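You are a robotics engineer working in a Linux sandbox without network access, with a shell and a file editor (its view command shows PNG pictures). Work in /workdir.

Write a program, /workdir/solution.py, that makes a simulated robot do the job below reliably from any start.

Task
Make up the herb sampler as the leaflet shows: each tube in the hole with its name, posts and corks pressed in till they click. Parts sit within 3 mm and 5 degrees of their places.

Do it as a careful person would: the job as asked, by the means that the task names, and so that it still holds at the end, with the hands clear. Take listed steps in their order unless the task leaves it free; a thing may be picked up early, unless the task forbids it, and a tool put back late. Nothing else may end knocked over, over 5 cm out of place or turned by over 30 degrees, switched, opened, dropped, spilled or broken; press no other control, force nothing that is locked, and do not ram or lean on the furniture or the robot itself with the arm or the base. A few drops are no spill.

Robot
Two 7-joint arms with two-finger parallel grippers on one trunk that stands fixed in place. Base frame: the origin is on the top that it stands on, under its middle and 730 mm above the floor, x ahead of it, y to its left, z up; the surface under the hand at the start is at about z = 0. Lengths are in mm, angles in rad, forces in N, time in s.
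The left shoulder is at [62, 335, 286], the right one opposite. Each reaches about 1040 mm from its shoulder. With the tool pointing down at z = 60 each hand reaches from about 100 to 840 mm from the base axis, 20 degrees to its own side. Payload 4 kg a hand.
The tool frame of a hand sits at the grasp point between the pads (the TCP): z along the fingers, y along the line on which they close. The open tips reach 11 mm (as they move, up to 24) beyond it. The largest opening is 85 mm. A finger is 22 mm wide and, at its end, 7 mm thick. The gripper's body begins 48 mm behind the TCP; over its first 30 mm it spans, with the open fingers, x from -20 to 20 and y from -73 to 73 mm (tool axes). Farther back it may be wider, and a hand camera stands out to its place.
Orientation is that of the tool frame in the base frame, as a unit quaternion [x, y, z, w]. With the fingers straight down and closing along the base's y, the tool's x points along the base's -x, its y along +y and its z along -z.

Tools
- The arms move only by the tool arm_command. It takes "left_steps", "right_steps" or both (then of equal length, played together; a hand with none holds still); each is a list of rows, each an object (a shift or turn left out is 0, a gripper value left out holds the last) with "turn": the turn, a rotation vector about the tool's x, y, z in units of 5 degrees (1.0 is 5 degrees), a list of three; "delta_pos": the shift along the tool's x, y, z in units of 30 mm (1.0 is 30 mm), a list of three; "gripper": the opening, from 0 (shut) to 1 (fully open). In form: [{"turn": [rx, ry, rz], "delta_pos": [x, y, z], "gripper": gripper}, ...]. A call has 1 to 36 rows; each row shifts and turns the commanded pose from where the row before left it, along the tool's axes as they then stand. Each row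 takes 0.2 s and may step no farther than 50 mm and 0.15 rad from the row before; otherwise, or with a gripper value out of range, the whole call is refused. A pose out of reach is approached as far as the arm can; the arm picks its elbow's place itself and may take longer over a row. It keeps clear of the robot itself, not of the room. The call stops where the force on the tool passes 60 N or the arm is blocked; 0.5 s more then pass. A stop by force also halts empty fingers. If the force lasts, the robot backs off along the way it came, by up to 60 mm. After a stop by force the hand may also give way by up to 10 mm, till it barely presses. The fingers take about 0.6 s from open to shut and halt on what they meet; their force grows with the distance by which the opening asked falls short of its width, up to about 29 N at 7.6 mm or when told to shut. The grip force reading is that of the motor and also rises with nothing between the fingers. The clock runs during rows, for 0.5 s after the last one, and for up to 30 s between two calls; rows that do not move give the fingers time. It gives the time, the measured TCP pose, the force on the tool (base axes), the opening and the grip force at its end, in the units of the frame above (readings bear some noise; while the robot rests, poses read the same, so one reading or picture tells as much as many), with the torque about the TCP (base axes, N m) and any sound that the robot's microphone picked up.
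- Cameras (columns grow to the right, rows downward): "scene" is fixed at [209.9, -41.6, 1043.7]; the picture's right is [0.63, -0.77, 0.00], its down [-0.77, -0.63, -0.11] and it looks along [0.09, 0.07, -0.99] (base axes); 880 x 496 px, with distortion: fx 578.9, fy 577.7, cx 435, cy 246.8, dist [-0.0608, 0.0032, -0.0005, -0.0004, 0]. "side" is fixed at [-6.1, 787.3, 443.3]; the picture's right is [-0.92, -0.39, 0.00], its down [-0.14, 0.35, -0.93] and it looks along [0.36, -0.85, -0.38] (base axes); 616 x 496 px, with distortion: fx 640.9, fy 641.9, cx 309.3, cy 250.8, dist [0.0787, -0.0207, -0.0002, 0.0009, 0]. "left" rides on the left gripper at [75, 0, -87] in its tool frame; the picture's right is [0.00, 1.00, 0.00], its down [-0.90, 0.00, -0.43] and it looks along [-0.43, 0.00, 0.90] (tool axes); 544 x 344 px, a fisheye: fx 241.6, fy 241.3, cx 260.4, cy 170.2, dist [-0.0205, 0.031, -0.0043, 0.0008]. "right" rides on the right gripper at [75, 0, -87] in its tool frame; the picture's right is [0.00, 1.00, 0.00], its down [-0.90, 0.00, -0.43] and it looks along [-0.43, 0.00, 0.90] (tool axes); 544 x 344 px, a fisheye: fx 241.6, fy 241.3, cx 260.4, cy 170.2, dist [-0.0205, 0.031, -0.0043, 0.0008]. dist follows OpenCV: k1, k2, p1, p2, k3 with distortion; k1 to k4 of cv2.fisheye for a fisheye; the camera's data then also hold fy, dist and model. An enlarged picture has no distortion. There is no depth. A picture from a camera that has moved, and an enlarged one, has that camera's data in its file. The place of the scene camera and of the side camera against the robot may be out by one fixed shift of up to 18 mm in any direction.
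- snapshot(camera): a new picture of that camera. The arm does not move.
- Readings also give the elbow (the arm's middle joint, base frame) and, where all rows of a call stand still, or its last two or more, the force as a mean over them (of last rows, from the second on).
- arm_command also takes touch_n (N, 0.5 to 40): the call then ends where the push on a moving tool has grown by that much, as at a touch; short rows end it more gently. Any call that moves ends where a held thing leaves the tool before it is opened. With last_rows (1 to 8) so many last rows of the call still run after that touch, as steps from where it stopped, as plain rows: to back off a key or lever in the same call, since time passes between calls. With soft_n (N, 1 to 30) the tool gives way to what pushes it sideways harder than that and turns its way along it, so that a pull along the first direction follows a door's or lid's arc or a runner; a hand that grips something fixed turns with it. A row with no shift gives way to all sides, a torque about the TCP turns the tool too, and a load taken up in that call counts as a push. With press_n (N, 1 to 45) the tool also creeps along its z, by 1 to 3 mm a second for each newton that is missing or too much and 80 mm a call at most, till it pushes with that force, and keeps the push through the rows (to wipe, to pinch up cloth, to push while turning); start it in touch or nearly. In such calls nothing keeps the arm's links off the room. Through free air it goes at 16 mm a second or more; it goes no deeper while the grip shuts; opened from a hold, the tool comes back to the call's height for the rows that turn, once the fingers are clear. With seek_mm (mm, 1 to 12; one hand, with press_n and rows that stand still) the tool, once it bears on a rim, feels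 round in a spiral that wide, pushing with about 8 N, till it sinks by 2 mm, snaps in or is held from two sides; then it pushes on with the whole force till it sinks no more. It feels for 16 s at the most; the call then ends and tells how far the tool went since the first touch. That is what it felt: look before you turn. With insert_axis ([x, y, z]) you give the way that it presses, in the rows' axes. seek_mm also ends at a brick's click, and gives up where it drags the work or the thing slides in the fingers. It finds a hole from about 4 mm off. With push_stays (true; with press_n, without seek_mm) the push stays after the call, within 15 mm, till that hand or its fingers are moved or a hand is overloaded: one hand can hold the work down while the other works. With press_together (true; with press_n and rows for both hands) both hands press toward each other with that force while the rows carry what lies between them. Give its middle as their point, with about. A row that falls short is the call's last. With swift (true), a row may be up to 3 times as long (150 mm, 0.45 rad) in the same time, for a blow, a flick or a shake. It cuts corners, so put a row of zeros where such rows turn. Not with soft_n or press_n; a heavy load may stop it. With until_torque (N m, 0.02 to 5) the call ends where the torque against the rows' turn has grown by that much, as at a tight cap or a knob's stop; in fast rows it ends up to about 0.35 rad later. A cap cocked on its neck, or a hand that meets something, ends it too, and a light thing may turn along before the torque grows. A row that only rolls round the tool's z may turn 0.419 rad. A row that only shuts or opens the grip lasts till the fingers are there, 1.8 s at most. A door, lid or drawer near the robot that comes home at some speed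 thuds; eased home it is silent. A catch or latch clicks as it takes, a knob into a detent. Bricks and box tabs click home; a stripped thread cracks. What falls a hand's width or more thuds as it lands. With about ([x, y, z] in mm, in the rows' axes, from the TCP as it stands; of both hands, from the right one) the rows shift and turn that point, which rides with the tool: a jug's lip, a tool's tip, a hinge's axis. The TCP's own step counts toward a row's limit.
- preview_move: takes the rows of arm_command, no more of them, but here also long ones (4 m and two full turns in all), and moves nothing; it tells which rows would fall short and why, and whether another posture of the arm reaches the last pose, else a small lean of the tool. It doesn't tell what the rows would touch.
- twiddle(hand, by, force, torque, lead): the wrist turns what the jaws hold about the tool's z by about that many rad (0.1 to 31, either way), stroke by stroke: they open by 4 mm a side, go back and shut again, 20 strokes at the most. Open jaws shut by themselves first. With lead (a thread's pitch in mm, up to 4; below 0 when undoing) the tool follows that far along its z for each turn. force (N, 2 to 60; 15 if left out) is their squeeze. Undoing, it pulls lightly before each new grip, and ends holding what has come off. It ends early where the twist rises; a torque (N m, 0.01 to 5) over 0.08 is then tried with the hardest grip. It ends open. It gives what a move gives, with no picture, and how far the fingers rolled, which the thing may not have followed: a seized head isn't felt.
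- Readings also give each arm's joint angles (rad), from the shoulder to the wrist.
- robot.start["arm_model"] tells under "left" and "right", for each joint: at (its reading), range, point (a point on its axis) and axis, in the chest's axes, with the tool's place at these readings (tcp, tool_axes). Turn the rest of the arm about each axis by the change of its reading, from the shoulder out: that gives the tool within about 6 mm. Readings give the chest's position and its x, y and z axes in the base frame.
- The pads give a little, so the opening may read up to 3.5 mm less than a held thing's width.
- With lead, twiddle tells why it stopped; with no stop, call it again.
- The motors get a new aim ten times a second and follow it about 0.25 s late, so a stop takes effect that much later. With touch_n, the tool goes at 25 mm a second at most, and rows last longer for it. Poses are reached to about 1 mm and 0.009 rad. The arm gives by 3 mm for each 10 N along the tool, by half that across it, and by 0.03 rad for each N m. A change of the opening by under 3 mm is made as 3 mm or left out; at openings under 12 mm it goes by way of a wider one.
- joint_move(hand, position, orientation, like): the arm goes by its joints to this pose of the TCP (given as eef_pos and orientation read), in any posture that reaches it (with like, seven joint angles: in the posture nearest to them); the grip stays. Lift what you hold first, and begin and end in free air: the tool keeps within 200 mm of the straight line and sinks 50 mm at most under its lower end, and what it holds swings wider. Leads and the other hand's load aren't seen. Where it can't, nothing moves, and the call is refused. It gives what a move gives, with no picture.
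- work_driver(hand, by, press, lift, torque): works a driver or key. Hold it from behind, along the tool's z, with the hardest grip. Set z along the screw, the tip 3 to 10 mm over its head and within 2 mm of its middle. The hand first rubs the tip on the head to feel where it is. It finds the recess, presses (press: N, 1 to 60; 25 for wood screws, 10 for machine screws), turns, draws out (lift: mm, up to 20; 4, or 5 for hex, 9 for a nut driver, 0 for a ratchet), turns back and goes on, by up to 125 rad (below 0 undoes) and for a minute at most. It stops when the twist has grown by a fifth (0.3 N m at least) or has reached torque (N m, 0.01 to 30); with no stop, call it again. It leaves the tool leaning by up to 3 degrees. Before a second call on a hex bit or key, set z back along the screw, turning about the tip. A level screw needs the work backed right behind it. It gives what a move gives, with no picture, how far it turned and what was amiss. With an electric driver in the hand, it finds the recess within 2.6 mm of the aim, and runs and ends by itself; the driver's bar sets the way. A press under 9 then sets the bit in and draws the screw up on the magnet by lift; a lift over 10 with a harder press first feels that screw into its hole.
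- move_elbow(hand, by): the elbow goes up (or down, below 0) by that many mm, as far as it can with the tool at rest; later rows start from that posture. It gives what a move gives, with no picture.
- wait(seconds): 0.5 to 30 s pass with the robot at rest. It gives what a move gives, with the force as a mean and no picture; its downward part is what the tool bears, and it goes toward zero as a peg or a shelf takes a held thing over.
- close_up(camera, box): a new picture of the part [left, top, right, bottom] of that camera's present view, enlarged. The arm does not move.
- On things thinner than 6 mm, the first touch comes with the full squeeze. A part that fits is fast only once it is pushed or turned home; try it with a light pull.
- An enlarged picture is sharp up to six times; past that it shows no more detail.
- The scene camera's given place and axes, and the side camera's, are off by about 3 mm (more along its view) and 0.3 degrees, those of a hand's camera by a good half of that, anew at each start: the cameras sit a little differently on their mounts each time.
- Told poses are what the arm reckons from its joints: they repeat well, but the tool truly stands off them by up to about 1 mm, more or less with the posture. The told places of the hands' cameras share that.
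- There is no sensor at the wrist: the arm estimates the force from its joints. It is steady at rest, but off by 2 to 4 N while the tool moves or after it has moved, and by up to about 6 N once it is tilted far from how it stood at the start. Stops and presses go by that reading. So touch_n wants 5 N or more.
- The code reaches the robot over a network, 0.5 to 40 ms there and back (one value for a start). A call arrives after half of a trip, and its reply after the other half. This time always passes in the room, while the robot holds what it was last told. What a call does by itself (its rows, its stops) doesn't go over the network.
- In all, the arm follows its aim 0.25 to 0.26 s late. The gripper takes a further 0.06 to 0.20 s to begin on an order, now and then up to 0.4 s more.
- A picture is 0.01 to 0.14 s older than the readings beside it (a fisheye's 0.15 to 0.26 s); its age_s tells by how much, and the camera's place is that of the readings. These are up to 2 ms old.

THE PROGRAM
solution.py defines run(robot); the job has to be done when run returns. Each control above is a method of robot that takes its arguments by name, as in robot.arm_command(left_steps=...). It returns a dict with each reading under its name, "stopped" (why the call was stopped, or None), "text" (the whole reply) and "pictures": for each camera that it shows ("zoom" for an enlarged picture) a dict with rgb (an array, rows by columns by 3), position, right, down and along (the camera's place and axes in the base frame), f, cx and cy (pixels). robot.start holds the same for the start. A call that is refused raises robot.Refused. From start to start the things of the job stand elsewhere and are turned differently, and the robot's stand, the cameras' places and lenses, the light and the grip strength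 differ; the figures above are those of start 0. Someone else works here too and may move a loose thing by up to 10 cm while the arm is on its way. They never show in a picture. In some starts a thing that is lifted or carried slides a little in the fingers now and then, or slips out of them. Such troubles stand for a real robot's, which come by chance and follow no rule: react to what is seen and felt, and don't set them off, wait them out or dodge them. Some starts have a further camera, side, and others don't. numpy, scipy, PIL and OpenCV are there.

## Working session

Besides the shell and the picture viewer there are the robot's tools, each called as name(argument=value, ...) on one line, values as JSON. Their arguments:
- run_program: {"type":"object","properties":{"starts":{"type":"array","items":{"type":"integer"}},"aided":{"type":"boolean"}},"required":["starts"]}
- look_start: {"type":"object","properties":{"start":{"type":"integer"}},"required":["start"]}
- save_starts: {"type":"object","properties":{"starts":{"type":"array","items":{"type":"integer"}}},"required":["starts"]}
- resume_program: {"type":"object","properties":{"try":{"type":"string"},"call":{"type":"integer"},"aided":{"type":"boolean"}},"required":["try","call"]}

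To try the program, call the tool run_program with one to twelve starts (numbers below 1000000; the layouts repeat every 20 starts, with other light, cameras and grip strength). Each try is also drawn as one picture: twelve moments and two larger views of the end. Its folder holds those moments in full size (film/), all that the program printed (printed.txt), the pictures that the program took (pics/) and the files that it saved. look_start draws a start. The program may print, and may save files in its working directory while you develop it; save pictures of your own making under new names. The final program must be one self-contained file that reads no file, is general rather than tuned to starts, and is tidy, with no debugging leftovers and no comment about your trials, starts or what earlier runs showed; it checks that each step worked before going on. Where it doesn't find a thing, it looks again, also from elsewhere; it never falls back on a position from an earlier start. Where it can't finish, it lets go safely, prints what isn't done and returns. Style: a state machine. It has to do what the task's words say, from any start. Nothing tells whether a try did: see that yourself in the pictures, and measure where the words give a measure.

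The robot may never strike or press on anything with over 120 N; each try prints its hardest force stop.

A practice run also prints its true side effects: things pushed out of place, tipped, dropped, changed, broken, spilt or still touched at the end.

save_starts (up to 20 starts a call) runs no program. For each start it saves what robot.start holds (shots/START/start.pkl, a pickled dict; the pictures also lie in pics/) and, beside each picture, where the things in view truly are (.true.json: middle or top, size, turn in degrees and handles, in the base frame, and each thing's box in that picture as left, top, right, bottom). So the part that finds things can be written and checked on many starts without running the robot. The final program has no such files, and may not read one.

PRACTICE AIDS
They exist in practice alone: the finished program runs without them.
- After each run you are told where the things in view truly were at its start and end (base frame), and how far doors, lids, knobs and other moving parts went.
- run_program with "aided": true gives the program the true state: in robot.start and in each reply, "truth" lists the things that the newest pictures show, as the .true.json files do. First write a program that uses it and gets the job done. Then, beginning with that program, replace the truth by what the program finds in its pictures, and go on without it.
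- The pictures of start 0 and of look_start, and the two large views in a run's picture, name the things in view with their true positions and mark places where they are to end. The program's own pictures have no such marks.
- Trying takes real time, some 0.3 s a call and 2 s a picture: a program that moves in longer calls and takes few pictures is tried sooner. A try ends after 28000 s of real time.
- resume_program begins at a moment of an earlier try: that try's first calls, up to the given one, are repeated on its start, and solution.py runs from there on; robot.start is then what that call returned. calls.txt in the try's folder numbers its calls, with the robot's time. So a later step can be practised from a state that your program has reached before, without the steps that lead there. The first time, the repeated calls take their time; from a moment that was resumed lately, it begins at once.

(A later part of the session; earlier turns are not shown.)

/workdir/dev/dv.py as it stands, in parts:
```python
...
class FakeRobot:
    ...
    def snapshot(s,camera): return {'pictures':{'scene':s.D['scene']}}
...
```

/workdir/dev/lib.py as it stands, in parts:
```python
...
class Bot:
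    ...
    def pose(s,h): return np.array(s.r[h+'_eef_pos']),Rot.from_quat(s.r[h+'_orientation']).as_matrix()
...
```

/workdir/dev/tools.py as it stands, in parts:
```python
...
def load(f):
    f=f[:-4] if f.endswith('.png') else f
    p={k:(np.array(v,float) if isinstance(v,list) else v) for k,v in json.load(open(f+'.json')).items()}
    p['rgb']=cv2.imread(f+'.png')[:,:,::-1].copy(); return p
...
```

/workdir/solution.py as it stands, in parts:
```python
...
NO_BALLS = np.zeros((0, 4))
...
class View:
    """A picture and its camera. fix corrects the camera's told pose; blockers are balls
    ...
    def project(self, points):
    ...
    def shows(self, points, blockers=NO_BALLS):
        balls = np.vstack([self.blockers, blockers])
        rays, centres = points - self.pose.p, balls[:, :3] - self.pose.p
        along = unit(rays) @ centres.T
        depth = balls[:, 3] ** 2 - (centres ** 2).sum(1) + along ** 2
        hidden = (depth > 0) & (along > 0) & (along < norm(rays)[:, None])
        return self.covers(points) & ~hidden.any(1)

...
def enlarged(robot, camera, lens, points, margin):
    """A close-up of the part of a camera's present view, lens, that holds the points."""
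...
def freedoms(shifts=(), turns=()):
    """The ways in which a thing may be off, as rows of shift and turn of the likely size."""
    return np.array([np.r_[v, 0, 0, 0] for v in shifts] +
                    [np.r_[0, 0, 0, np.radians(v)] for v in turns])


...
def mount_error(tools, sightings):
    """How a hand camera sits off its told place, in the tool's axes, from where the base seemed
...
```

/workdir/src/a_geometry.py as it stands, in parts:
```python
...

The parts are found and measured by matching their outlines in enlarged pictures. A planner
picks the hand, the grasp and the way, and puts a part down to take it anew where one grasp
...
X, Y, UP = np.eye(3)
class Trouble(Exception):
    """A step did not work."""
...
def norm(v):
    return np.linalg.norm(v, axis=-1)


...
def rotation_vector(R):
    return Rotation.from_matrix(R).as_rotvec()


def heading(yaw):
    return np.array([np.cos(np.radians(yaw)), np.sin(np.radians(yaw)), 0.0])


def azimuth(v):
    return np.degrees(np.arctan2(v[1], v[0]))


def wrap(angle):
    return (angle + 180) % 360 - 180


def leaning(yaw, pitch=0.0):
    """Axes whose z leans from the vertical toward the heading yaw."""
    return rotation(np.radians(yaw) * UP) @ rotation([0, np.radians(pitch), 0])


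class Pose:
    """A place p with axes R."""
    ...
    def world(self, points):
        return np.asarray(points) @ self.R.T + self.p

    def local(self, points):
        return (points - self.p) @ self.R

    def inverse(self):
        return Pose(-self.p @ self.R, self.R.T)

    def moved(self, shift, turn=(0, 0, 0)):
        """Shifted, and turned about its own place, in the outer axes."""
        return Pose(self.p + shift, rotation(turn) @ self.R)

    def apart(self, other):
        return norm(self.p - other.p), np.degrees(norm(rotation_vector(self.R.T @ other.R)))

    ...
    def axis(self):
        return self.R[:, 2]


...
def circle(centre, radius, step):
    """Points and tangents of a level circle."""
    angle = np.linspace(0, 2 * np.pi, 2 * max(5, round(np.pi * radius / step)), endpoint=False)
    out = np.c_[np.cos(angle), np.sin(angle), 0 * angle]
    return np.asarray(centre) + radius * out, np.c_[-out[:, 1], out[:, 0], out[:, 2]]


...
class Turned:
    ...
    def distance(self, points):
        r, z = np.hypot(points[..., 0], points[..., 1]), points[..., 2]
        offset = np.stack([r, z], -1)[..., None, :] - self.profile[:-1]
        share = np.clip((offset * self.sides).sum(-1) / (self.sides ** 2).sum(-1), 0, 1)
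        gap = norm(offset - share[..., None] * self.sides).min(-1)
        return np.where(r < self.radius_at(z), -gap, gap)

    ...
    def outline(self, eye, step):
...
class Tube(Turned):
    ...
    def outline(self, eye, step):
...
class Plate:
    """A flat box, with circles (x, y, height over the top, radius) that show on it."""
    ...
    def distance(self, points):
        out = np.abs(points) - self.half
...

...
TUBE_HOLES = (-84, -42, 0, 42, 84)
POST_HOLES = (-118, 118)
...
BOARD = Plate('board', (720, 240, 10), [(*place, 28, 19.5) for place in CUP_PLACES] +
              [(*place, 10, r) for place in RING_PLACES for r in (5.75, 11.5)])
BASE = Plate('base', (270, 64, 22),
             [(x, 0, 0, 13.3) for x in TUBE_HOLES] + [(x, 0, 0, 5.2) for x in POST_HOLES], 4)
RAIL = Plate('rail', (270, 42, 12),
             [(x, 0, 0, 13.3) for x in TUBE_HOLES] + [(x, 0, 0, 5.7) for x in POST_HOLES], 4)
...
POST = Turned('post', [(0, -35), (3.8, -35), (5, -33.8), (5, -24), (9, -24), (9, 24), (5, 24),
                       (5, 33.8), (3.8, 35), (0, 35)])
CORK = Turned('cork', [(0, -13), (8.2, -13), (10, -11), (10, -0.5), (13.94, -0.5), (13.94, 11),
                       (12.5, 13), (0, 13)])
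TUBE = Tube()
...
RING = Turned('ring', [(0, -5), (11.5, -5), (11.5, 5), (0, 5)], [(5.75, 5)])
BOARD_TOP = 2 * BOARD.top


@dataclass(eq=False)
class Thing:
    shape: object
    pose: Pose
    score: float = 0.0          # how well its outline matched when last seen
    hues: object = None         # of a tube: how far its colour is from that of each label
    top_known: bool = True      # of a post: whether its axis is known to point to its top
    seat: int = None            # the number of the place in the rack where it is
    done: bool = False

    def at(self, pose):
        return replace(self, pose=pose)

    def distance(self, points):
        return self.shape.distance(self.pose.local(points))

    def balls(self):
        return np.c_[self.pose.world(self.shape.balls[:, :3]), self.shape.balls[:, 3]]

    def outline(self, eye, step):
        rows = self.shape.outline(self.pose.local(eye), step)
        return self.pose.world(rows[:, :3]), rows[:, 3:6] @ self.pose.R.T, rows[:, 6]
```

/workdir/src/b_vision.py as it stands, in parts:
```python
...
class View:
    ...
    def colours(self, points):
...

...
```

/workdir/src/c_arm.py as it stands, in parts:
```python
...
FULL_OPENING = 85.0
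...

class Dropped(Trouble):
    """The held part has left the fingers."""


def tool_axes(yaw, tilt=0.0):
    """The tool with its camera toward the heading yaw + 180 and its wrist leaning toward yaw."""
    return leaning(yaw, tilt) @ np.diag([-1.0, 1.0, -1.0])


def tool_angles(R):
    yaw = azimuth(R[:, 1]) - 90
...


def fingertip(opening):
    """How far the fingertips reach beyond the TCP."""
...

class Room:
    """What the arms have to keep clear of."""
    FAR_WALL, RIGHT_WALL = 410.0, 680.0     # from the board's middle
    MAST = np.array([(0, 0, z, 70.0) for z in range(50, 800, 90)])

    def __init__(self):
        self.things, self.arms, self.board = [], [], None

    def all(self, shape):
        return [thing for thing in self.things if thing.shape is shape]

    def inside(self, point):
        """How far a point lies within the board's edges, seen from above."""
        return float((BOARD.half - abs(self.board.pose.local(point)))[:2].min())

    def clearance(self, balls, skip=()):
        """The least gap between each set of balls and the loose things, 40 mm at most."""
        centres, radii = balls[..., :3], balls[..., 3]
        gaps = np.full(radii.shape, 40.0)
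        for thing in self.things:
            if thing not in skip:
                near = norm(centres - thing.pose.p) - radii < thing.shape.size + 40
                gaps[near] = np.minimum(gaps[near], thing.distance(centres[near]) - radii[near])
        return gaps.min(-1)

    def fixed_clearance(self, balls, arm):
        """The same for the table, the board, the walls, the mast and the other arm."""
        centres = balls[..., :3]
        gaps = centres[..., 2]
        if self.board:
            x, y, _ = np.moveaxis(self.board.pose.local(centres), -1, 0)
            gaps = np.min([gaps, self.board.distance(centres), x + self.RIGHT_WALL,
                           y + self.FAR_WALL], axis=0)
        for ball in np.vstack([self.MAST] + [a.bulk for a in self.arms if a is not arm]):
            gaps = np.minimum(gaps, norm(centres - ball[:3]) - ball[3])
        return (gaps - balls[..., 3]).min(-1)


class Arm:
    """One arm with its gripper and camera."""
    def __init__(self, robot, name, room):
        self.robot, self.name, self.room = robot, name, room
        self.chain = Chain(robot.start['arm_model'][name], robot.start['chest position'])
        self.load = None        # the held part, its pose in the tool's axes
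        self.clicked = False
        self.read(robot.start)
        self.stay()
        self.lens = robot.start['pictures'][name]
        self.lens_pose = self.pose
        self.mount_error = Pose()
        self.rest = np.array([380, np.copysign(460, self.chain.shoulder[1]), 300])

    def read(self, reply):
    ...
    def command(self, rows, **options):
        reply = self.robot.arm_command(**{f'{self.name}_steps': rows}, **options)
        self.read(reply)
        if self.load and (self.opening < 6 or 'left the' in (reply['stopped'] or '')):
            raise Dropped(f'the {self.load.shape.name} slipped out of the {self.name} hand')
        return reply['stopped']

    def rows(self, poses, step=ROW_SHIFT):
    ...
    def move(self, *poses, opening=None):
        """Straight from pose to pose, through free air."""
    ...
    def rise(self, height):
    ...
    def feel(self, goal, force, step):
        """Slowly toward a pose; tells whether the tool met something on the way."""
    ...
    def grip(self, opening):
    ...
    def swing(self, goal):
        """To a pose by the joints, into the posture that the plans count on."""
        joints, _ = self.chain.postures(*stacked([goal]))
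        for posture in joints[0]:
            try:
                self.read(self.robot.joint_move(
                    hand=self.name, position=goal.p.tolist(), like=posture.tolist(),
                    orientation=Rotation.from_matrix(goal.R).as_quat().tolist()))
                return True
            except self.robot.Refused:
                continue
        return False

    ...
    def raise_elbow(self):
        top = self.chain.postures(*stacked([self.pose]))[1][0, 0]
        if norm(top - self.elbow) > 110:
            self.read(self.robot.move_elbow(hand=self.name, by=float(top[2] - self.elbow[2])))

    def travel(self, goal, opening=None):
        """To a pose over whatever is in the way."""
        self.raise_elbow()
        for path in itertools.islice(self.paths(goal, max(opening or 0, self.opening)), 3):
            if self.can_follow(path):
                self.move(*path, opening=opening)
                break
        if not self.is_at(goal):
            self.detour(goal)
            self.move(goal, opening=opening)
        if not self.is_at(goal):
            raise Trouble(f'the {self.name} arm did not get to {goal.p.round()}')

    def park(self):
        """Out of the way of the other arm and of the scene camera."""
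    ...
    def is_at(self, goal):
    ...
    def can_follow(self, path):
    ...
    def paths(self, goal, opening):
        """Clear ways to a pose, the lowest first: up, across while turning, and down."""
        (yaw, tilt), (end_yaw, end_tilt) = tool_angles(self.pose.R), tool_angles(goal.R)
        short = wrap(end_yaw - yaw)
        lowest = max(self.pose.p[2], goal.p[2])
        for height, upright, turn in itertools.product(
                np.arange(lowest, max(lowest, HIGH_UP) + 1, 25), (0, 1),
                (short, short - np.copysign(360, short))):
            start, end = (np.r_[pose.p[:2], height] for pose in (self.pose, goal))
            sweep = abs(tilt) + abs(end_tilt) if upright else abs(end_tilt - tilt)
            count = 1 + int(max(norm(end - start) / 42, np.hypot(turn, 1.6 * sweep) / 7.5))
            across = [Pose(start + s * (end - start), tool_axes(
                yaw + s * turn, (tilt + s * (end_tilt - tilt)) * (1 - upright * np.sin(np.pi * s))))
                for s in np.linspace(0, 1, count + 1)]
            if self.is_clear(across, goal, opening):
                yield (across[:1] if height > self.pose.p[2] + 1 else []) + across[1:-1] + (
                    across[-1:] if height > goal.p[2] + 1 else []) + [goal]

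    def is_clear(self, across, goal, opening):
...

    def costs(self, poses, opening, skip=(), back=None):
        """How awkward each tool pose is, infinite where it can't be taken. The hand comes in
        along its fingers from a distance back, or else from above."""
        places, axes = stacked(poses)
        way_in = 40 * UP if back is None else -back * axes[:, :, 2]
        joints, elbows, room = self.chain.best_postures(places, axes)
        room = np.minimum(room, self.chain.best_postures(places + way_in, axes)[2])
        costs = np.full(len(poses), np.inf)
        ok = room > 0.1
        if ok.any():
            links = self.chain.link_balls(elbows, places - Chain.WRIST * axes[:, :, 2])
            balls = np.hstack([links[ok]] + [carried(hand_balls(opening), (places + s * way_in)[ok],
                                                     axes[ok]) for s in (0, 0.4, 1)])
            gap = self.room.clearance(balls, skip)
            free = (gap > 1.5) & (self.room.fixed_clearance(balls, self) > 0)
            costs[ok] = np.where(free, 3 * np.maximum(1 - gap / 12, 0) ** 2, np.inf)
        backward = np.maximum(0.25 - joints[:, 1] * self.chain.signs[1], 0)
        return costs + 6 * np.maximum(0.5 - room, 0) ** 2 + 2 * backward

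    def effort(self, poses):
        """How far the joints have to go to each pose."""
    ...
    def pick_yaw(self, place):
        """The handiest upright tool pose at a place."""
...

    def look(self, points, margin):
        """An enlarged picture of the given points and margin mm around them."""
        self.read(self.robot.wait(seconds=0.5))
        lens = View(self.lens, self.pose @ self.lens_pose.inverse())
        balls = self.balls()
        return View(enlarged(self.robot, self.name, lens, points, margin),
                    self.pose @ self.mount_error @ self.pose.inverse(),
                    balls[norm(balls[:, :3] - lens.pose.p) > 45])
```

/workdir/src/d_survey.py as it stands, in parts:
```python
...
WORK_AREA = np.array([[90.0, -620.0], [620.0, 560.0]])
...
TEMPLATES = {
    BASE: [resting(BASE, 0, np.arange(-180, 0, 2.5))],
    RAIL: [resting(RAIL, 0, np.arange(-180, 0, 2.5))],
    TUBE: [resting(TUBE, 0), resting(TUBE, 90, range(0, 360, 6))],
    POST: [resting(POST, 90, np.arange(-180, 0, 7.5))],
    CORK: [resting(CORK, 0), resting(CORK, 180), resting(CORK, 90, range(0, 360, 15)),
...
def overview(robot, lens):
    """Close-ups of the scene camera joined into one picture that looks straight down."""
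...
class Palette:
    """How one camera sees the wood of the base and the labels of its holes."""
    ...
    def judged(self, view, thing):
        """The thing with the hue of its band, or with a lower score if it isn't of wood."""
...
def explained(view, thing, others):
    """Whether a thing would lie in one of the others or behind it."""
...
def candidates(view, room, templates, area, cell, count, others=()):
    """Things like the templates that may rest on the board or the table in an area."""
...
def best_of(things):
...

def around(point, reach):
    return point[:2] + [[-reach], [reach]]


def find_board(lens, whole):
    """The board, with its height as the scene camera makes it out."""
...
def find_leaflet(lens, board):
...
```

```bash
cd /workdir && python3 - <<'E'
s=open('src/a_geometry.py').read()
s=s.replace('''    hues: object = None         # of a tube: how far its colour is from that of each label
''','''    hues: object = None         # of a tube: how far its colour is from that of each label
    herb: int = None            # of a tube: the number of the label that it belongs to
''')
open('src/a_geometry.py','w').write(s)

s=open('src/c_arm.py').read()
i=s.index("class Room:"); j=s.index("    def inside(self, point):")
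s=s[:i]+'''class Room:
    """Where everything is, and what the arms have to keep clear of."""
    FAR_WALL, RIGHT_WALL = 410.0, 680.0     # from the board's middle
    MAST = np.array([(0, 0, z, 70.0) for z in range(50, 800, 90)])

    def __init__(self):
        self.things, self.arms, self.board, self.base = [], [], None, None

    def all(self, shape):
        return [thing for thing in self.things if thing.shape is shape]

    def rack(self):
        return [self.base] + [thing for thing in self.things if thing.seat is not None]

    def move_rack(self, pose):
        change = pose @ self.base.pose.inverse()
        for thing in self.rack():
            thing.pose = change @ thing.pose

    def seat(self, shape, number):
        """Where a part is to end."""
        x, z = SEATS[shape][number]
        return self.base.pose @ Pose([x, 0, z])

    def free_seats(self, shape, but=None):
        taken = {thing.seat for thing in self.all(shape) if thing is not but}
        numbers = [number for number in range(len(SEATS[shape])) if number not in taken]
        if shape is CORK:
            return [tube.seat for tube in self.all(TUBE) if tube.done and tube.seat in numbers]
        return numbers

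'''+s[j:]
s=s.replace('''        if self.load and (self.opening < 6 or 'left the' in (reply['stopped'] or '')):
            raise Dropped(f'the {self.load.shape.name} slipped out of the {self.name} hand')
        return reply['stopped']
''','''        if self.load and self.opening < self.load_width - 5:
            lost, self.load = self.load, None
            raise Dropped(lost.at(self.pose @ lost.pose))
        return reply['stopped']
''')
s=s.replace('''class Dropped(Trouble):
    """The held part has left the fingers."""
''','''class Dropped(Trouble):
    """The held part has left the fingers."""

    def __init__(self, thing):
        super().__init__(f'a {thing.shape.name} slipped out of the fingers')
        self.thing = thing
''')
s=s.replace('''        self.load = None        # the held part, its pose in the tool's axes
''','''        self.load = None        # the held part, its pose in the tool's axes
        self.load_width = 0.0
''')
s=s.replace('''        for path in itertools.islice(self.paths(goal, max(opening or 0, self.opening)), 3):
            if self.can_follow(path):
                self.move(*path, opening=opening)
                break
''','''        for across in itertools.islice(self.paths(goal, max(opening or 0, self.opening)), 3):
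            if self.can_follow(across + [goal]):
                if not self.is_at(across[0]):
                    self.move(across[0])
                self.move(*across[1:], opening=opening)
                if not self.is_at(goal):
                    self.move(goal)
                break
''')
s=s.replace('''        """Clear ways to a pose, the lowest first: up, across while turning, and down."""''',
'''        """Clear level ways from above the hand to above a pose, the lowest first."""''')
s=s.replace('''                yield (across[:1] if height > self.pose.p[2] + 1 else []) + across[1:-1] + (
                    across[-1:] if height > goal.p[2] + 1 else []) + [goal]
''','''                yield across
''')
i=s.index("    def look(self, points, margin):")
s=s[:i]+'''    def look(self, things=(), margin=10.0):
        """An enlarged picture of things and of margin mm around them, or else the whole view."""
        self.read(self.robot.wait(seconds=0.5))
        lens = View(self.lens, self.pose @ self.lens_pose.inverse())
        if len(things):
            points = np.vstack([thing.outline(lens.pose.p, 5)[0] for thing in things])
            picture = enlarged(self.robot, self.name, lens, points, margin)
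        else:
            picture = self.robot.snapshot(camera=self.name)['pictures'][self.name]
        balls = self.balls()
        return View(picture, self.pose @ self.mount_error @ self.pose.inverse(),
                    balls[norm(balls[:, :3] - lens.pose.p) > 45])
'''
open('src/c_arm.py','w').write(s)

s=open('src/a_geometry.py').read()
s=s.replace('''BOARD_TOP = 2 * BOARD.top
''','''BOARD_TOP = 2 * BOARD.top

# The parts in the leaflet's order, with their middles (x, z) in the axes of the base.
SEATS = {POST: [(x, 35.0) for x in POST_HOLES], RAIL: [(0, 65.0)],
         TUBE: [(x, 57.0) for x in TUBE_HOLES], CORK: [(x, 115.5) for x in TUBE_HOLES]}
''')
open('src/a_geometry.py','w').write(s)

s=open('src/d_survey.py').read()
s+='''

def balls_of(things):
    return np.vstack([NO_BALLS] + [thing.balls() for thing in things])


def rack_seen(view, room, reach, others=(), change=Pose()):
    """The base as a picture shows it and the rail on it, if the rack stands about where it did
    before a change. Other things may hide a part of it."""
    parts = [thing.at(change @ thing.pose) for thing in room.rack()]
    ways = freedoms([0.5 * reach * X, 0.5 * reach * Y, 0.4 * UP], [0.2 * reach * UP])
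    plates = [part for part in parts if part.shape in (BASE, RAIL)]
    fits = [fit([view], plate, ways, reach,
                balls_of([part for part in parts[1:] if part is not plate] + list(others)))
            for plate in plates]
    scores = np.array([seen.score for seen in fits])
    weights = (scores >= min(scores.max(), 0.5)) * (scores + 0.01)
    offsets = [(*(seen.pose.p - plate.pose.p)[:2], wrap(azimuth(seen.pose.R[:, 0]) -
                                                        azimuth(plate.pose.R[:, 0])))
               for seen, plate in zip(fits, plates)]
    x, y, turn = np.average(offsets, axis=0, weights=weights)
    return Thing(BASE, parts[0].pose.moved([x, y, 0], np.radians(turn) * UP), scores.max())


def find_rack(view, room, reach):
    """The base, wherever within reach mm the rack now stands."""
    top = ([rail for rail in room.all(RAIL) if rail.done] + [room.base])[0].pose
    shape = BASE if top is room.base.pose else RAIL
    templates = [Thing(shape, top.moved(-top.p * [1, 1, 0], np.radians(turn) * UP))
                 for turn in np.arange(-reach / 3, reach / 3, 2.5)]
    changes = [hit.pose @ top.inverse()
               for hit in search(view, templates, *around(top.p, reach), 2.5, 0.25, 4)]
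    return best_of(rack_seen(view, room, 5, change=change) for change in [Pose()] + changes)
'''
open('src/d_survey.py','w').write(s)
E
cat > src/e_plan.py <<'E'


# ---------------------------------------------------------------- planning grasps

@dataclass
class Handling:
    """How a kind of part is gripped and put in."""
    width: float        # between the pads
    depth: float        # how far the fingertips go past the point that is gripped
    points: tuple       # the points along the part that may be gripped, the best first
    most_tilt: float    # of the tool, when it puts the part into its seat
    pitches: tuple      # how it may be put down on the way: upright or lying
    sink: float         # how far it goes into its seat
    slack: float        # how far short of its seat it may stop and still be in
    push: float         # N, on the way in
    outlook: tuple      # how far above and beside its seat it waits while the camera aims


HANDLING = {POST: Handling(18, 8, (6, 14, -4, -14), 56, (90, -90), 11, 4, 20, (75, 0)),
            RAIL: Handling(42, 4, (0, 21, -21, 42, -42), 5, (), 11, 4, 8, (40, 75)),
            TUBE: Handling(25, 12, (47,), 56, (90, -90), 71.5, 4, 8, (95, 0)),
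            CORK: Handling(28, 6, (5.3,), 20, (0, 90, -90), 12.5, 6, 8, (45, 0))}
TILTS = (0, 15, -15, 30, 38, 45, 52, -45)
WIDE_GAP, NARROW_GAP = 14.0, 7.0
HOVER = 60.0
DETOUR_COST = {None: 0, 0: 7, 90: 14, -90: 14}


@dataclass
class Grasp:
    cost: float
    arm: Arm
    thing: Thing
    tool: Pose
    load: Thing
    opening: float

    def back(self, distance):
        return self.tool @ Pose(-distance * UP)


@dataclass
class Placing:
    cost: float
    target: Pose
    seat: int


def grip_on(thing, yaw, tilt, along):
    """The tool pose that grips a thing at a point along it, and the thing as it is then held."""
    shape, handling, axes = thing.shape, HANDLING[thing.shape], tool_axes(yaw, tilt)
    pitch = np.degrees(np.arctan2(thing.pose.axis @ heading(yaw), thing.pose.axis[2]))
    part = Pose(thing.pose.p, leaning(yaw, pitch if thing.top_known else pitch % 180))
    tips = part.world(along * (X if shape is RAIL else UP)) + handling.depth * axes[:, 2]
    ground = part.p[2] - shape.height(pitch)
    tips[2] = max(tips[2], ground + 2 + 11 * abs(np.sin(np.radians(tilt))))
    tool = Pose(tips - fingertip(handling.width) * axes[:, 2], axes)
    return tool, thing.at(tool.inverse() @ part)


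def tilt_cost(tilt):
    return 0.6 * (tilt / 45) ** 2 + 1.0 * (tilt < -20)


class Planner:
    """Chooses grasps, and the places where they bring a part."""

    def __init__(self, room):
        self.room = room

    def best_grasp(self, things, arms):
        """The grasp that brings one of the things into its seat, or nearer to that."""
        options = [(grasp.cost + DETOUR_COST[pitch], pitch, grasp)
                   for arm, thing in itertools.product(arms, things)
                   for grasp in self.grasps(arm, thing)
                   for pitch in self.ends(grasp.load, thing)]
        best, found = None, 0
        for cost, pitch, grasp in sorted(options, key=lambda option: option[0]):
            if found == 8 or best and cost >= best.cost:
                break
            placing = self.placing(grasp.arm, grasp.load, pitch, grasp.thing)
            if placing:
                found += 1
                if not best or cost + placing.cost < best.cost:
                    best = replace(grasp, cost=cost + placing.cost)
        return best

    def best_placing(self, arm):
        """Where to bring the part that an arm holds."""
        for pitch in self.ends(arm.load):
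            placing = self.placing(arm, arm.load, pitch)
            if placing:
                return placing
        return None

    def grasps(self, arm, thing):
        """For each way of holding a thing, the handiest grasp that is clear."""
        handling = HANDLING[thing.shape]
        lengthwise = thing.pose.R[:, 0] if thing.shape is RAIL else thing.pose.axis
        sides = ([range(0, 360, 15)] if abs(lengthwise[2]) > 0.97 else
                 [[azimuth(lengthwise)], [azimuth(lengthwise) + 180]])
        ways = itertools.product(sides, (0,) if thing.shape is RAIL else TILTS,
                                 enumerate(handling.points))
        for yaws, tilt, (rank, along) in ways:
            tools, loads = zip(*(grip_on(thing, yaw, tilt, along) for yaw in yaws))
            for gap, extra in ((WIDE_GAP, 0), (NARROW_GAP, 2)):
                costs = arm.costs(tools, handling.width + gap, [thing], HOVER)
                costs += extra + 0.3 * rank + tilt_cost(tilt) + 0.15 * arm.effort(tools)
                k = np.argmin(costs)
                if np.isfinite(costs[k]):
                    yield Grasp(costs[k], arm, thing, tools[k], loads[k], handling.width + gap)
                    break

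    def ends(self, load, thing=None):
        """How a held part can be put down: in a seat (None), or elsewhere at some pitch."""
        handling = HANDLING[load.shape]

        def tilt(pitch):
            return abs(tool_angles(leaning(0, pitch) @ load.pose.R.T)[1])
        seats = [None] if self.seats(load, thing) and tilt(0) < handling.most_tilt else []
        return seats + [pitch for pitch in handling.pitches if tilt(pitch) < 58]

    def seats(self, load, thing):
        return [number for number in self.room.free_seats(load.shape, thing)
                if load.shape is not TUBE or number == load.herb]

    def placing(self, arm, load, pitch, thing=None):
        """The handiest way to put a load into a seat, or down elsewhere at a pitch."""
        room, shape = self.room, load.shape
        skip = [thing]
        if pitch is None:
            targets = [(room.seat(shape, number) @ Pose(R=leaning(yaw)), number)
                       for number in self.seats(load, thing)
                       for yaw in range(0, 360, 180 if shape is RAIL else 15)]
        else:
            targets = [(Pose(spot + shape.height(pitch) * UP, leaning(yaw, pitch)), None)
                       for spot in self.free_spots(shape, thing) for yaw in range(0, 360, 30)]
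        if not targets:
            return None
        tools = [target @ load.pose.inverse() for target, _ in targets]
        costs = (arm.costs(tools, HANDLING[shape].width + WIDE_GAP, skip, lowest=-3) +
                 tilt_cost(tool_angles(tools[0].R)[1]) + 0.1 * arm.effort(tools))
        if pitch:
            again = [grip_on(replace(load, pose=target, top_known=True), azimuth(target.axis), 45,
                             HANDLING[shape].points[0])[0] for target, _ in targets]
            costs += np.min([other.costs(again, HANDLING[shape].width + WIDE_GAP, skip, HOVER)
                             for other in room.arms], axis=0).clip(0, 6)
        k = np.argmin(costs)
        return Placing(costs[k], *targets[k]) if np.isfinite(costs[k]) else None

    def free_spots(self, shape, thing):
        """A few places with room around them, those on the board first."""
        room = self.room
        spots = room.board.pose.world(list(itertools.product(
            range(-460, 181, 20), range(-160, 121, 20), [0])))
        inside = np.array([room.inside(spot) for spot in spots])
        spots[:, 2] = BOARD_TOP * (inside > 0)
        balls = np.c_[spots + 10 * UP, np.full(len(spots), shape.size)][:, None]
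        gaps = np.minimum(room.clearance(balls, [thing]), abs(inside) - shape.size + 25)
        chosen = []
        for k in np.argsort(-gaps - 12 * (inside > 0) + norm(spots - room.base.pose.p) / 50):
            if gaps[k] > 18 and all(norm(spots[k] - spot) > 50 for spot in chosen):
                chosen.append(spots[k])
        return chosen[:8]
E
cat > src/f_job.py <<'E'


# ---------------------------------------------------------------- the job

FOUND, CONFIRMED = 0.46, 0.5        # least scores from afar and from close by
MOST_TROUBLES, MOST_GRASPS = 30, 70
POKES = [0 * X] + [radius * heading(yaw) for radius, step in ((1.2, 90), (2.4, 45))
                   for yaw in range(0, 360, step)]


class Job:
    """The state machine. Each state is a method that returns the next state.

    set_up -> survey -> calibrate -> choose -> approach -> grasp -> carry -> insert -> press
    and back to choose, till nothing is left: -> finish. A part that needs another grasp goes
    carry -> set_down -> choose, one that is missing choose -> search, and any trouble
    recover -> survey.
    """

    def __init__(self, robot):
        self.robot, self.room = robot, Room()
        self.room.arms = [Arm(robot, name, self.room) for name in ('left', 'right')]
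        self.planner = Planner(self.room)
        self.arm = self.room.arms[0]
        self.scene_fix, self.palettes = Pose(), {}
        self.plan = self.placing = self.part = None
        self.doubts = []        # things that were not there on a closer look
        self.hint = None        # where a missing part is likely to be
        self.searched = False
        self.troubles = self.grasps = self.looks = 0

    def run(self):
        state = self.set_up
        while state:
            try:
                state = state()
            except (Trouble, self.robot.Refused) as trouble:
                print(f'{state.__name__}: {trouble}')
                if isinstance(trouble, Dropped):
                    self.hint = trouble.thing.pose.p
                self.troubles += 1
                state = self.recover if self.troubles < MOST_TROUBLES else self.finish

    # -- helpers

    def use(self, arm):
        """Go on with an arm while the other one stands aside."""
        if arm is not self.arm:
            self.arm.park()
        self.arm = arm
        return arm

    def scene_pictures(self):
        for arm in sorted(self.room.arms, key=lambda arm: arm is not self.arm):
            arm.park()
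        picture = self.robot.snapshot(camera='scene')['pictures']['scene']
        return picture, overview(self.robot, View(picture))

    def missing(self, shape):
        held = sum(arm.load is not None and arm.load.shape is shape for arm in self.room.arms)
        return len(SEATS[shape]) - len(self.room.all(shape)) - held

    def step(self):
        """The kind of part that is due."""
        for shape in SEATS:
            if self.missing(shape) and shape in (POST, RAIL) or not all(
                    thing.done for thing in self.room.all(shape)):
                return shape
        return None

    def take_stock(self, view, camera, area, lying_tubes):
        """Add the missing parts that a picture shows in an area."""
        room, found = self.room, []
        for shape in (RAIL, TUBE, POST, CORK):
            if self.missing(shape):
                others = [thing for thing in room.things if (shape, thing.shape) != (TUBE, CUP)]
                templates = TEMPLATES[shape][:None if lying_tubes or shape is not TUBE else 1]
                for thing in candidates(view, room, templates, area, max(1.2, shape.size / 55),
                                        self.missing(shape) + 5, others):
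                    if shape is not RAIL:
                        thing = self.palettes[camera].judged(view, thing)
                    thing.score -= 0.25 * sum(doubt.shape is shape and
                                              norm(doubt.pose.p - thing.pose.p) < 12
                                              for doubt in self.doubts)
                    found.append(thing)
            if shape is not POST:
                for thing in sorted(found, key=lambda thing: -thing.score):
                    others = [other for other in room.things
                              if (thing.shape, other.shape) != (TUBE, CUP)]
                    if (thing.score > FOUND + 0.2 * (shape is RAIL) and self.missing(thing.shape)
                            and not explained(view, thing, others)):
                        room.things.append(thing)
                found = []

    def name_tubes(self):
        """Pair the tubes that aren't in place with the labels of their colours."""
        placed = {tube.seat for tube in self.room.all(TUBE) if tube.done}
        herbs = [number for number in range(len(TUBE_HOLES)) if number not in placed]
        tubes = [tube for tube in self.room.all(TUBE) + [self.arm.load]
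                 if tube and tube.shape is TUBE and not tube.done]
        if tubes:
            for i, j in zip(*linear_sum_assignment([tube.hues[herbs] ** 2 for tube in tubes])):
                tubes[i].herb = herbs[j]

    def recognise(self, view, thing):
        """The part that a close look shows at or near where a thing was thought to be."""
        shape = thing.shape
        turn = min(4, 150 / shape.size)
        ways = freedoms([2.5 * X, 2.5 * Y, 0.4 * UP], [turn * UP])
        guesses = [fit([view], thing, ways, 6)]
        if thing.seat is None and (shape is CORK or guesses[0].score < 0.6):
            others = [other for other in self.room.things
                      if other is not thing and other.shape is not CUP]
            guesses += candidates(view, self.room, TEMPLATES[shape], around(thing.pose.p, 22),
                                  max(0.8, shape.size / 80), 2, others)
        ways = freedoms([X, Y, 0.4 * UP], [0.5 * turn * UP])
        guesses = [fit([view], guess, ways, 2) for guess in guesses]
        if shape is not RAIL:
            guesses = [self.palettes[self.arm.name].judged(view, guess) for guess in guesses]
        return best_of(guesses)

    def held(self):
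        return self.arm.load.at(self.arm.pose @ self.arm.load.pose)

    def measure_load(self):
        """See how the part sits in the fingers."""
        arm = self.arm
        view = arm.look([self.held()], 14)
        held, (x, y, z) = self.held(), arm.pose.R.T
        turn = min(3, 120 / held.shape.size)
        sightings = [fit([view], held, freedoms([size * x, 0.4 * y, size * z],
                                                [size * turn * y, 0.3 * x, 0.3 * z]), 3 * size)
                     for size in (1, 4)]
        seen = sightings[sightings[1].score > sightings[0].score + 0.04]
        if seen.score > 0.35:
            arm.load = seen.at(arm.pose.inverse() @ seen.pose)

    def aim(self):
        """Where the held part has to go, as the camera of its hand sees the rack."""
        room, held, number = self.room, self.held(), self.placing.seat
        base = rack_seen(self.arm.look(room.rack(), 8), room, 5, [held])
        if base.score < CONFIRMED:
            raise Trouble('the rack is not where it was')
        turn = base.pose.R @ room.base.pose.R.T
        room.move_rack(base.pose)
        place = room.seat(held.shape, number).p
        if held.shape is CORK:
            place = self.tube_mouth(number) + (CORK.top - HANDLING[CORK].sink + 0.5) * UP
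        return Pose(place, turn @ self.placing.target.R)

    def tube_mouth(self, number):
        """A tube has some play in the rack: see where its mouth is."""
        tube = next(tube for tube in self.room.all(TUBE) if tube.seat == number)
        hiding = balls_of([self.held()] + [part for part in self.room.rack()[1:] if part is not tube])
        view = self.arm.look([Thing(CORK, tube.pose.moved(z * UP)) for z in (28, 48)], 8)
        swings = [np.r_[v, np.cross(UP, v) / TUBE.top] for v in (X, Y)]
        seen = fit([view], tube, np.vstack([freedoms([0.5 * X, 0.5 * Y, 0.4 * UP]), swings]), 4, hiding)
        if seen.score < 0.3:
            raise Trouble('the tube for the cork is not in sight')
        return seen.pose.world(TUBE.top * UP)

    def let_go(self, pose, seat=None):
        """Open the hand, note where the part now is, and rise clear of it."""
        arm = self.arm
        self.part, arm.load = replace(arm.load, pose=pose, seat=seat), None
        self.room.things.append(self.part)
        arm.grip(HANDLING[self.part.shape].width + WIDE_GAP)
        arm.rise(50)

    # -- states

    def set_up(self):
        """Find the board with its cups and rings, the leaflet and the base."""
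        room, pictures = self.room, self.scene_pictures()
        board = find_board(*map(View, pictures))
        if not board or board.score < FOUND:
            raise Trouble('the board is not in sight')
        self.scene_fix = Pose((BOARD.top - board.pose.p[2]) * UP)
        lens, whole = (View(picture, self.scene_fix) for picture in pictures)
        room.board = board = board.at(self.scene_fix @ board.pose)
        base = best_of(candidates(whole, room, TEMPLATES[BASE], WORK_AREA, 2.5, 3))
        leaflet = find_leaflet(lens, board)
        if not base or base.score < CONFIRMED:
            raise Trouble('the base is not in sight')
        room.base = max((base, base.at(base.pose @ Pose(R=leaning(180)))),
                        key=lambda turned: np.ptp(Palette(whole, turned).labels))
        room.things = [room.base] + [leaflet] * bool(leaflet) + [
            Thing(shape, board.pose @ Pose([*place, BOARD.top + shape.top]))
            for shape, places in ((CUP, CUP_PLACES), (RING, RING_PLACES)) for place in places]
        self.palettes['scene'] = Palette(whole, room.base)
        self.take_stock(whole, 'scene', WORK_AREA, False)
        return self.calibrate

    def survey(self):
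        """Find the rack and the loose parts anew."""
        room = self.room
        whole = View(self.scene_pictures()[1], self.scene_fix)
        base = find_rack(whole, room, 130)
        if base.score > FOUND:
            room.move_rack(base.pose)
        before = [thing for thing in room.things if thing.shape in SEATS and thing.seat is None]
        room.things = [thing for thing in room.things if thing not in before]
        self.take_stock(whole, 'scene', WORK_AREA, True)
        for new, old in itertools.product(room.all(POST), before):
            if old.shape is POST and new.seat is None and norm(new.pose.p - old.pose.p) < 20:
                new.pose, new.top_known = same_way_up(new.pose, old.pose), old.top_known
        self.searched = False
        return self.calibrate

    def calibrate(self):
        """Learn from views of the base how each hand's camera sits, and from the board how far
        the scene camera is out."""
        room = self.room
        for arm in [arm for arm in room.arms if arm.name not in self.palettes]:
            self.use(arm)
            arm.mount_error, tools, sightings = Pose(), [], []
            for yaw in (0, np.copysign(90, arm.rest[1]), 180):
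                arm.travel(Pose(room.base.pose.p + [30, 0, 160], tool_axes(yaw)), FULL_OPENING)
                view = arm.look([room.base], 30)
                base = find_rack(view, room, 36)
                base = fit([view], base, freedoms(4 * np.eye(3), 0.3 * np.eye(3)), 8)
                if base.score < 0.6:
                    raise Trouble('the base is not where it was')
                tools.append(arm.pose)
                sightings.append(base.pose)
            arm.mount_error = mount_error(tools, sightings)
            bases = [tool @ arm.mount_error @ tool.inverse() @ seen
                     for tool, seen in zip(tools, sightings)]
            if max(norm(base.p - bases[-1].p) for base in bases) > 2.5:
                raise Trouble('the base moved while it was measured')
            view, board = arm.look(), room.board
            for reach in (24, 5):
                board = fit([view], board, freedoms([reach / 2 * X, reach / 2 * Y], [0.3 * UP]), reach)
            shift = Pose(board.pose.p - room.board.pose.p)
            self.scene_fix, room.board = shift @ self.scene_fix, board
            for thing in room.things:
                thing.pose = shift @ thing.pose
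            room.move_rack(Pose([*bases[-1].p[:2], room.base.pose.p[2]],
                                leaning(azimuth(bases[-1].R[:, 0]))))
            self.palettes[arm.name] = Palette(arm.look([room.base]), room.base)
        return self.choose

    def choose(self):
        """Pick the next part, the hand and the grasp."""
        room = self.room
        self.name_tubes()
        if self.arm.load:
            return self.carry
        if not self.searched and any(self.missing(shape) for shape in SEATS):
            return self.search
        shape = self.step()
        due = [thing for thing in room.all(shape) if not thing.done]
        if not due or self.grasps >= MOST_GRASPS:
            return self.finish
        in_the_way = [other for other in room.all(CORK) if other.seat is None and shape is not CORK
                      and any(thing.distance(other.pose.p) < 70 for thing in due)]
        self.plan = (self.planner.best_grasp(due, room.arms) or
                     self.planner.best_grasp(in_the_way, room.arms))
        if not self.plan:
            raise Trouble(f'there is no way to grasp a {shape.name}')
        self.looks = 0
        return self.approach

    def search(self):
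        """Look for missing parts with the hands' cameras, the likeliest places first."""
        room = self.room
        if self.hint is None:
            self.hint = room.board.pose.world([260 if self.missing(TUBE) else -260, 0, 0])
        middles = room.board.pose.world(list(itertools.product((-400, -140, 120, 380), (70, -130), [0])))
        for middle in sorted([self.hint, *middles], key=lambda p: norm((p - self.hint)[:2])):
            arm = self.use(min(room.arms, key=lambda arm: norm(arm.rest - middle)))
            tool = arm.pick_yaw(np.r_[middle[:2], 300])
            arm.travel(tool @ Pose(-25 * X), FULL_OPENING)
            frame = Thing(Plate('area', (260, 260, 40)), Pose([*middle[:2], 20]))
            self.take_stock(arm.look([frame]), arm.name, around(middle, 135), True)
            if not any(self.missing(shape) for shape in SEATS):
                break
        self.hint, self.searched = None, True
        return self.choose

    def approach(self):
        """Hover over the part, measure it, and plan the grasp again."""
        arm, thing = self.use(self.plan.arm), self.plan.thing
        arm.travel(self.plan.back(HOVER), self.plan.opening)
        view = arm.look([thing], 28)
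        seen = self.recognise(view, thing)
        if seen.score < CONFIRMED:
            self.doubts.append(thing)
            self.hint, thing.seat = thing.pose.p, None
            raise Trouble(f'the {thing.shape.name} is not where it was')
        thing.pose = same_way_up(seen.pose, thing.pose) if thing.shape is POST else seen.pose
        thing.hues = seen.hues
        self.name_tubes()
        self.plan = self.planner.best_grasp([thing], self.room.arms)
        if not self.plan:
            return self.choose
        self.looks += 1
        gap, angle = self.plan.arm.pose.apart(self.plan.back(HOVER))
        return self.grasp if self.looks > 2 or gap < 40 and angle < 35 else self.approach

    def grasp(self):
        """Go in along the fingers, shut them and lift the part."""
        plan = self.plan
        arm, handling = self.use(plan.arm), HANDLING[plan.thing.shape]
        self.grasps += 1
        arm.travel(plan.back(HOVER), plan.opening)
        arm.move(plan.back(32))
        if arm.feel(plan.tool, 10, 4) and norm(arm.pose.p - plan.tool.p) > 2.5:
            arm.move(plan.back(HOVER))
            raise Trouble(f'the fingers met something on the way to the {plan.thing.shape.name}')
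        tool = arm.pose
        arm.grip(0)
        if not -4.5 < arm.opening - handling.width < 3:
            arm.grip(plan.opening)
            arm.move(plan.back(HOVER))
            raise Trouble(f'the fingers did not get hold of the {plan.thing.shape.name}')
        place = tool.local(plan.thing.pose.p) * [1, 0, 1]
        arm.load = replace(plan.load, pose=Pose(place, plan.load.pose.R), seat=None)
        arm.load_width = arm.opening
        self.room.things.remove(plan.thing)
        arm.rise(45)
        return self.carry

    def carry(self):
        """Bring the part to above where it goes, and see how it sits in the fingers."""
        arm = self.arm
        self.placing = self.planner.best_placing(arm)
        if not self.placing:
            raise Trouble(f'there is no place for the {arm.load.shape.name}')
        tool = self.placing.target @ arm.load.pose.inverse()
        above, beside = (40, 0) if self.placing.seat is None else HANDLING[arm.load.shape].outlook
        arm.travel(tool.moved(above * UP + np.copysign(beside, tool.R[0, 1]) * tool.R[:, 1]))
        self.measure_load()
        return self.set_down if self.placing.seat is None else self.insert

    def set_down(self):
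        """Put the part on a free spot, to take it anew."""
        arm = self.arm
        tool = self.placing.target @ arm.load.pose.inverse()
        arm.move(tool.moved(12 * UP))
        arm.feel(tool.moved(-0.5 * UP), 7, 1.5)
        self.let_go(self.placing.target)
        return self.choose

    def insert(self):
        """Lower the part into its seat; where it lands on the rim, try a little to the side."""
        arm, shape, number = self.arm, self.arm.load.shape, self.placing.seat
        handling = HANDLING[shape]
        home = self.aim() @ arm.load.pose.inverse()
        arm.clicked = False
        arm.move(home.moved((handling.sink + 18) * UP))
        for offset in POKES:
            aimed = home.moved(offset)
            for height in (9, 3):
                arm.move(aimed.moved((handling.sink + height) * UP))
            arm.feel(aimed.moved(-(2 + 0.3 * handling.push) * UP), handling.push, 1.5)
            if arm.pose.p[2] - home.p[2] < handling.slack:
                self.let_go(self.room.seat(shape, number), number)
                self.part.done = shape in (RAIL, TUBE) or arm.clicked
                return self.choose if self.part.done else self.press
            arm.move(aimed.moved((handling.sink + 9) * UP))
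        raise Trouble(f'the {shape.name} does not go in')

    def press(self):
        """Press a post or a cork with the shut fingers till it clicks. A post that won't click
        stands upside down."""
        arm, part = self.arm, self.part
        place = part.pose.p + (part.shape.top + fingertip(0)) * UP
        tool = arm.pick_yaw(place + 20 * UP).moved(-20 * UP)
        arm.travel(tool.moved(25 * UP), 0)
        for force in (26, 38):
            arm.move(tool.moved(8 * UP))
            met = arm.feel(tool.moved(-(3 + 0.3 * force) * UP), force, 1.2)
            if arm.clicked or not met:
                break
        arm.rise(40)
        if arm.clicked:
            part.done = True
        elif met and part.shape is POST:
            part.pose, part.top_known = part.pose @ Pose(R=leaning(0, 180)), True
        else:
            self.room.things.remove(part)
            raise Trouble(f'the {part.shape.name} did not click')
        return self.choose

    def recover(self):
        """Get clear of everything and look again."""
        arm = self.arm
        if arm.pose.p[2] < 200:
            arm.rise(60)
        return self.survey if self.room.base else self.set_up

    def finish(self):
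        """Take the hands away and tell what isn't done."""
        for arm in sorted(self.room.arms, key=lambda arm: arm is not self.arm):
            arm.park()
        for shape, seats in SEATS.items():
            left = len(seats) - sum(thing.done for thing in self.room.all(shape))
            if left:
                print(f'Not done: {left} of {len(seats)} {shape.name}s not in place.')
        return None


def run(robot):
    Job(robot).run()
E
python3 - <<'E'
s=open('/workdir/src/d_survey.py').read()
s=s.replace('''def around(point, reach):''','''def same_way_up(pose, earlier):
    """Both ends of a post look alike: keep the one that was its top."""
    return pose if pose.axis @ earlier.axis > 0 else pose @ Pose(R=leaning(0, 180))


def around(point, reach):''')
open('/workdir/src/d_survey.py','w').write(s)
s=open('/workdir/src/c_arm.py').read()
s=s.replace("def costs(self, poses, opening, skip=(), back=None):","def costs(self, poses, opening, skip=(), back=None, lowest=0):")
s=s.replace("(self.room.fixed_clearance(balls, self) > 0)","(self.room.fixed_clearance(balls, self) > lowest)")
open('/workdir/src/c_arm.py','w').write(s)
E
cat > dev/debug.py <<'E'


# ======== development only
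import time as _time, traceback as _tb, pickle as _pk
np.set_printoptions(precision=2,suppress=True,linewidth=200)
def _d(t):
    if t is None: return 'None'
    a=t.pose.axis; return '%s %s tilt %.1f az %.0f sc %.2f'%(t.shape.name,t.pose.p.round(1),np.degrees(np.arccos(np.clip(a[2],-1,1))),azimuth(a if isinstance(t.shape,Turned) else t.pose.R[:,0]),t.score)
def _p(p): return '%s (%.0f,%.0f)'%(p.p.round(1),*tool_angles(p.R))
_N=[0]; _T=[0.]; _K=[0]
class _Spy:
    def __init__(s,r): s._r=r; s.start=r.start; s.Refused=r.Refused
    def __getattr__(s,n):
        f=getattr(s._r,n)
        def g(**k):
            _N[0]+=1
            try: r=f(**k)
            except s._r.Refused as e: print('      refused',n,str(e)[:150]); raise
            _T[0]=r.get('t',_T[0])
            if n in('joint_move','move_elbow'): print('      ',n)
            if r.get('stopped') and 'touch' not in r['stopped']: print('      STOP',r['stopped'][:200])
            for l in r.get('text','').splitlines():
                if l.startswith('heard'): print('      ',l)
            return r
        return g
def _shot(view,things,tag):
    im=np.ascontiguousarray(view.rgb[:,:,::-1]).copy()
    for t in things:
        P,T,w=t.outline(view.pose.p,max(1.5,t.shape.size/30)); ok=view.shows(P)
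        for u in view.project(P[ok]): cv2.circle(im,(int(u[0]*16),int(u[1]*16)),14,(255,0,0),-1,cv2.LINE_AA,4)
    _K[0]+=1; cv2.putText(im,'%d %s %s'%(_N[0],tag,' '.join('%.2f'%t.score for t in things[:3])),(4,18),0,.6,(0,255,0),2)
    cv2.imwrite('v%03d_%s.jpg'%(_K[0],tag),im)
def _wrap(cls,name,after=None,before=None):
    f=getattr(cls,name)
    def g(self,*a,**k):
        if before: before(self,*a,**k)
        r=f(self,*a,**k)
        if after: after(self,r,*a,**k)
        return r
    g.__name__=name; setattr(cls,name,g)
for _n in 'set_up survey calibrate choose search approach grasp carry set_down insert press inspect recover finish'.split():
    if hasattr(Job,_n): _wrap(Job,_n,before=lambda s,n=_n:print('%d t%.0f c%.0f %s'%(_N[0],_T[0],_time.process_time(),n.upper())))
_V=[None]
_wrap(Arm,'look',after=lambda s,r,*a,**k:_V.__setitem__(0,r))
_wrap(Job,'take_stock',after=lambda s,r,v,*a:([print('   ',_d(t),'' if t.hues is None else t.hues.round()) for t in s.room.things if t.shape in SEATS and t.seat is None],_shot(v,[t for t in s.room.things],'stock')))
_wrap(Job,'calibrate',after=lambda s,r:print('    fix',s.scene_fix.p,[a.mount_error.p for a in s.room.arms],_d(s.room.base),_d(s.room.board)))
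_wrap(Planner,'best_grasp',after=lambda s,r,*a:print('    plan',r and '%.1f %s %s open %.0f %s herb %s'%(r.cost,r.arm.name,_p(r.tool),r.opening,_d(r.thing),r.thing.herb)))
_wrap(Planner,'best_placing',after=lambda s,r,a:print('    placing',r and '%.1f seat %s %s'%(r.cost,r.seat,_p(r.target@a.load.pose.inverse()))))
_wrap(Job,'recognise',after=lambda s,r,v,t:(print('    seen',_d(r),'moved',(r.pose.p-t.pose.p).round(1),'' if r.hues is None else r.hues.round()),_shot(v,[r],'seen')))
_L=[None]
_wrap(Job,'measure_load',before=lambda s:_L.__setitem__(0,s.arm.load),after=lambda s,r:(print('    load w%.1f'%s.arm.opening,(s.arm.load.pose.p-_L[0].pose.p).round(2),np.degrees(rotation_vector(s.arm.load.pose.R@_L[0].pose.R.T)).round(1),'sc %.2f'%s.arm.load.score,'KEPT' if s.arm.load is _L[0] else ''),_shot(_V[0],[s.held()],'load')))
_rs=rack_seen
def rack_seen(view,room,reach,others=(),change=Pose()):
    r=_rs(view,room,reach,others,change)
    if others: print('    rack',(r.pose.p-room.base.pose.p).round(2),'%.2f deg sc %.2f'%(r.pose.apart(room.base.pose)[1],r.score)); _shot(view,[r],'rack')
    return r
_fit=fit; _F=[None]
def fit(*a,**k): _F[0]=_fit(*a,**k); return _F[0]
_wrap(Job,'tube_mouth',after=lambda s,r,n:(print('    mouth',(r-s.room.seat(TUBE,n).world(TUBE.top*UP)).round(2),'sc %.2f'%_F[0].score),_shot(_V[0],[_F[0]],'mouth')))
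_B=[None]
_wrap(Arm,'feel',before=lambda s,g,*a:_B.__setitem__(0,s.pose.p-g.p),after=lambda s,r,g,f,st:print('    feel %dN from %s to %s %s'%(f,_B[0].round(2),(s.pose.p-g.p).round(2),'TOUCH' if r else '')))
def run(robot):
    try: Job(_Spy(robot)).run()
    except Exception: print(_tb.format_exc())
    print('END calls',_N[0],'t',_T[0])
E
cat > dev/build.sh <<'E'
#!/bin/bash
cd /workdir; if [ "$1" = final ]; then cat src/[a-z]_*.py > solution.py; else cat src/[a-z]_*.py dev/debug.py > solution.py; fi; python3 -m py_compile solution.py && (python3 -m pyflakes solution.py 2>/dev/null; wc -l solution.py)
E
chmod +x dev/build.sh; dev/build.sh
```

```text
1712 solution.py
```

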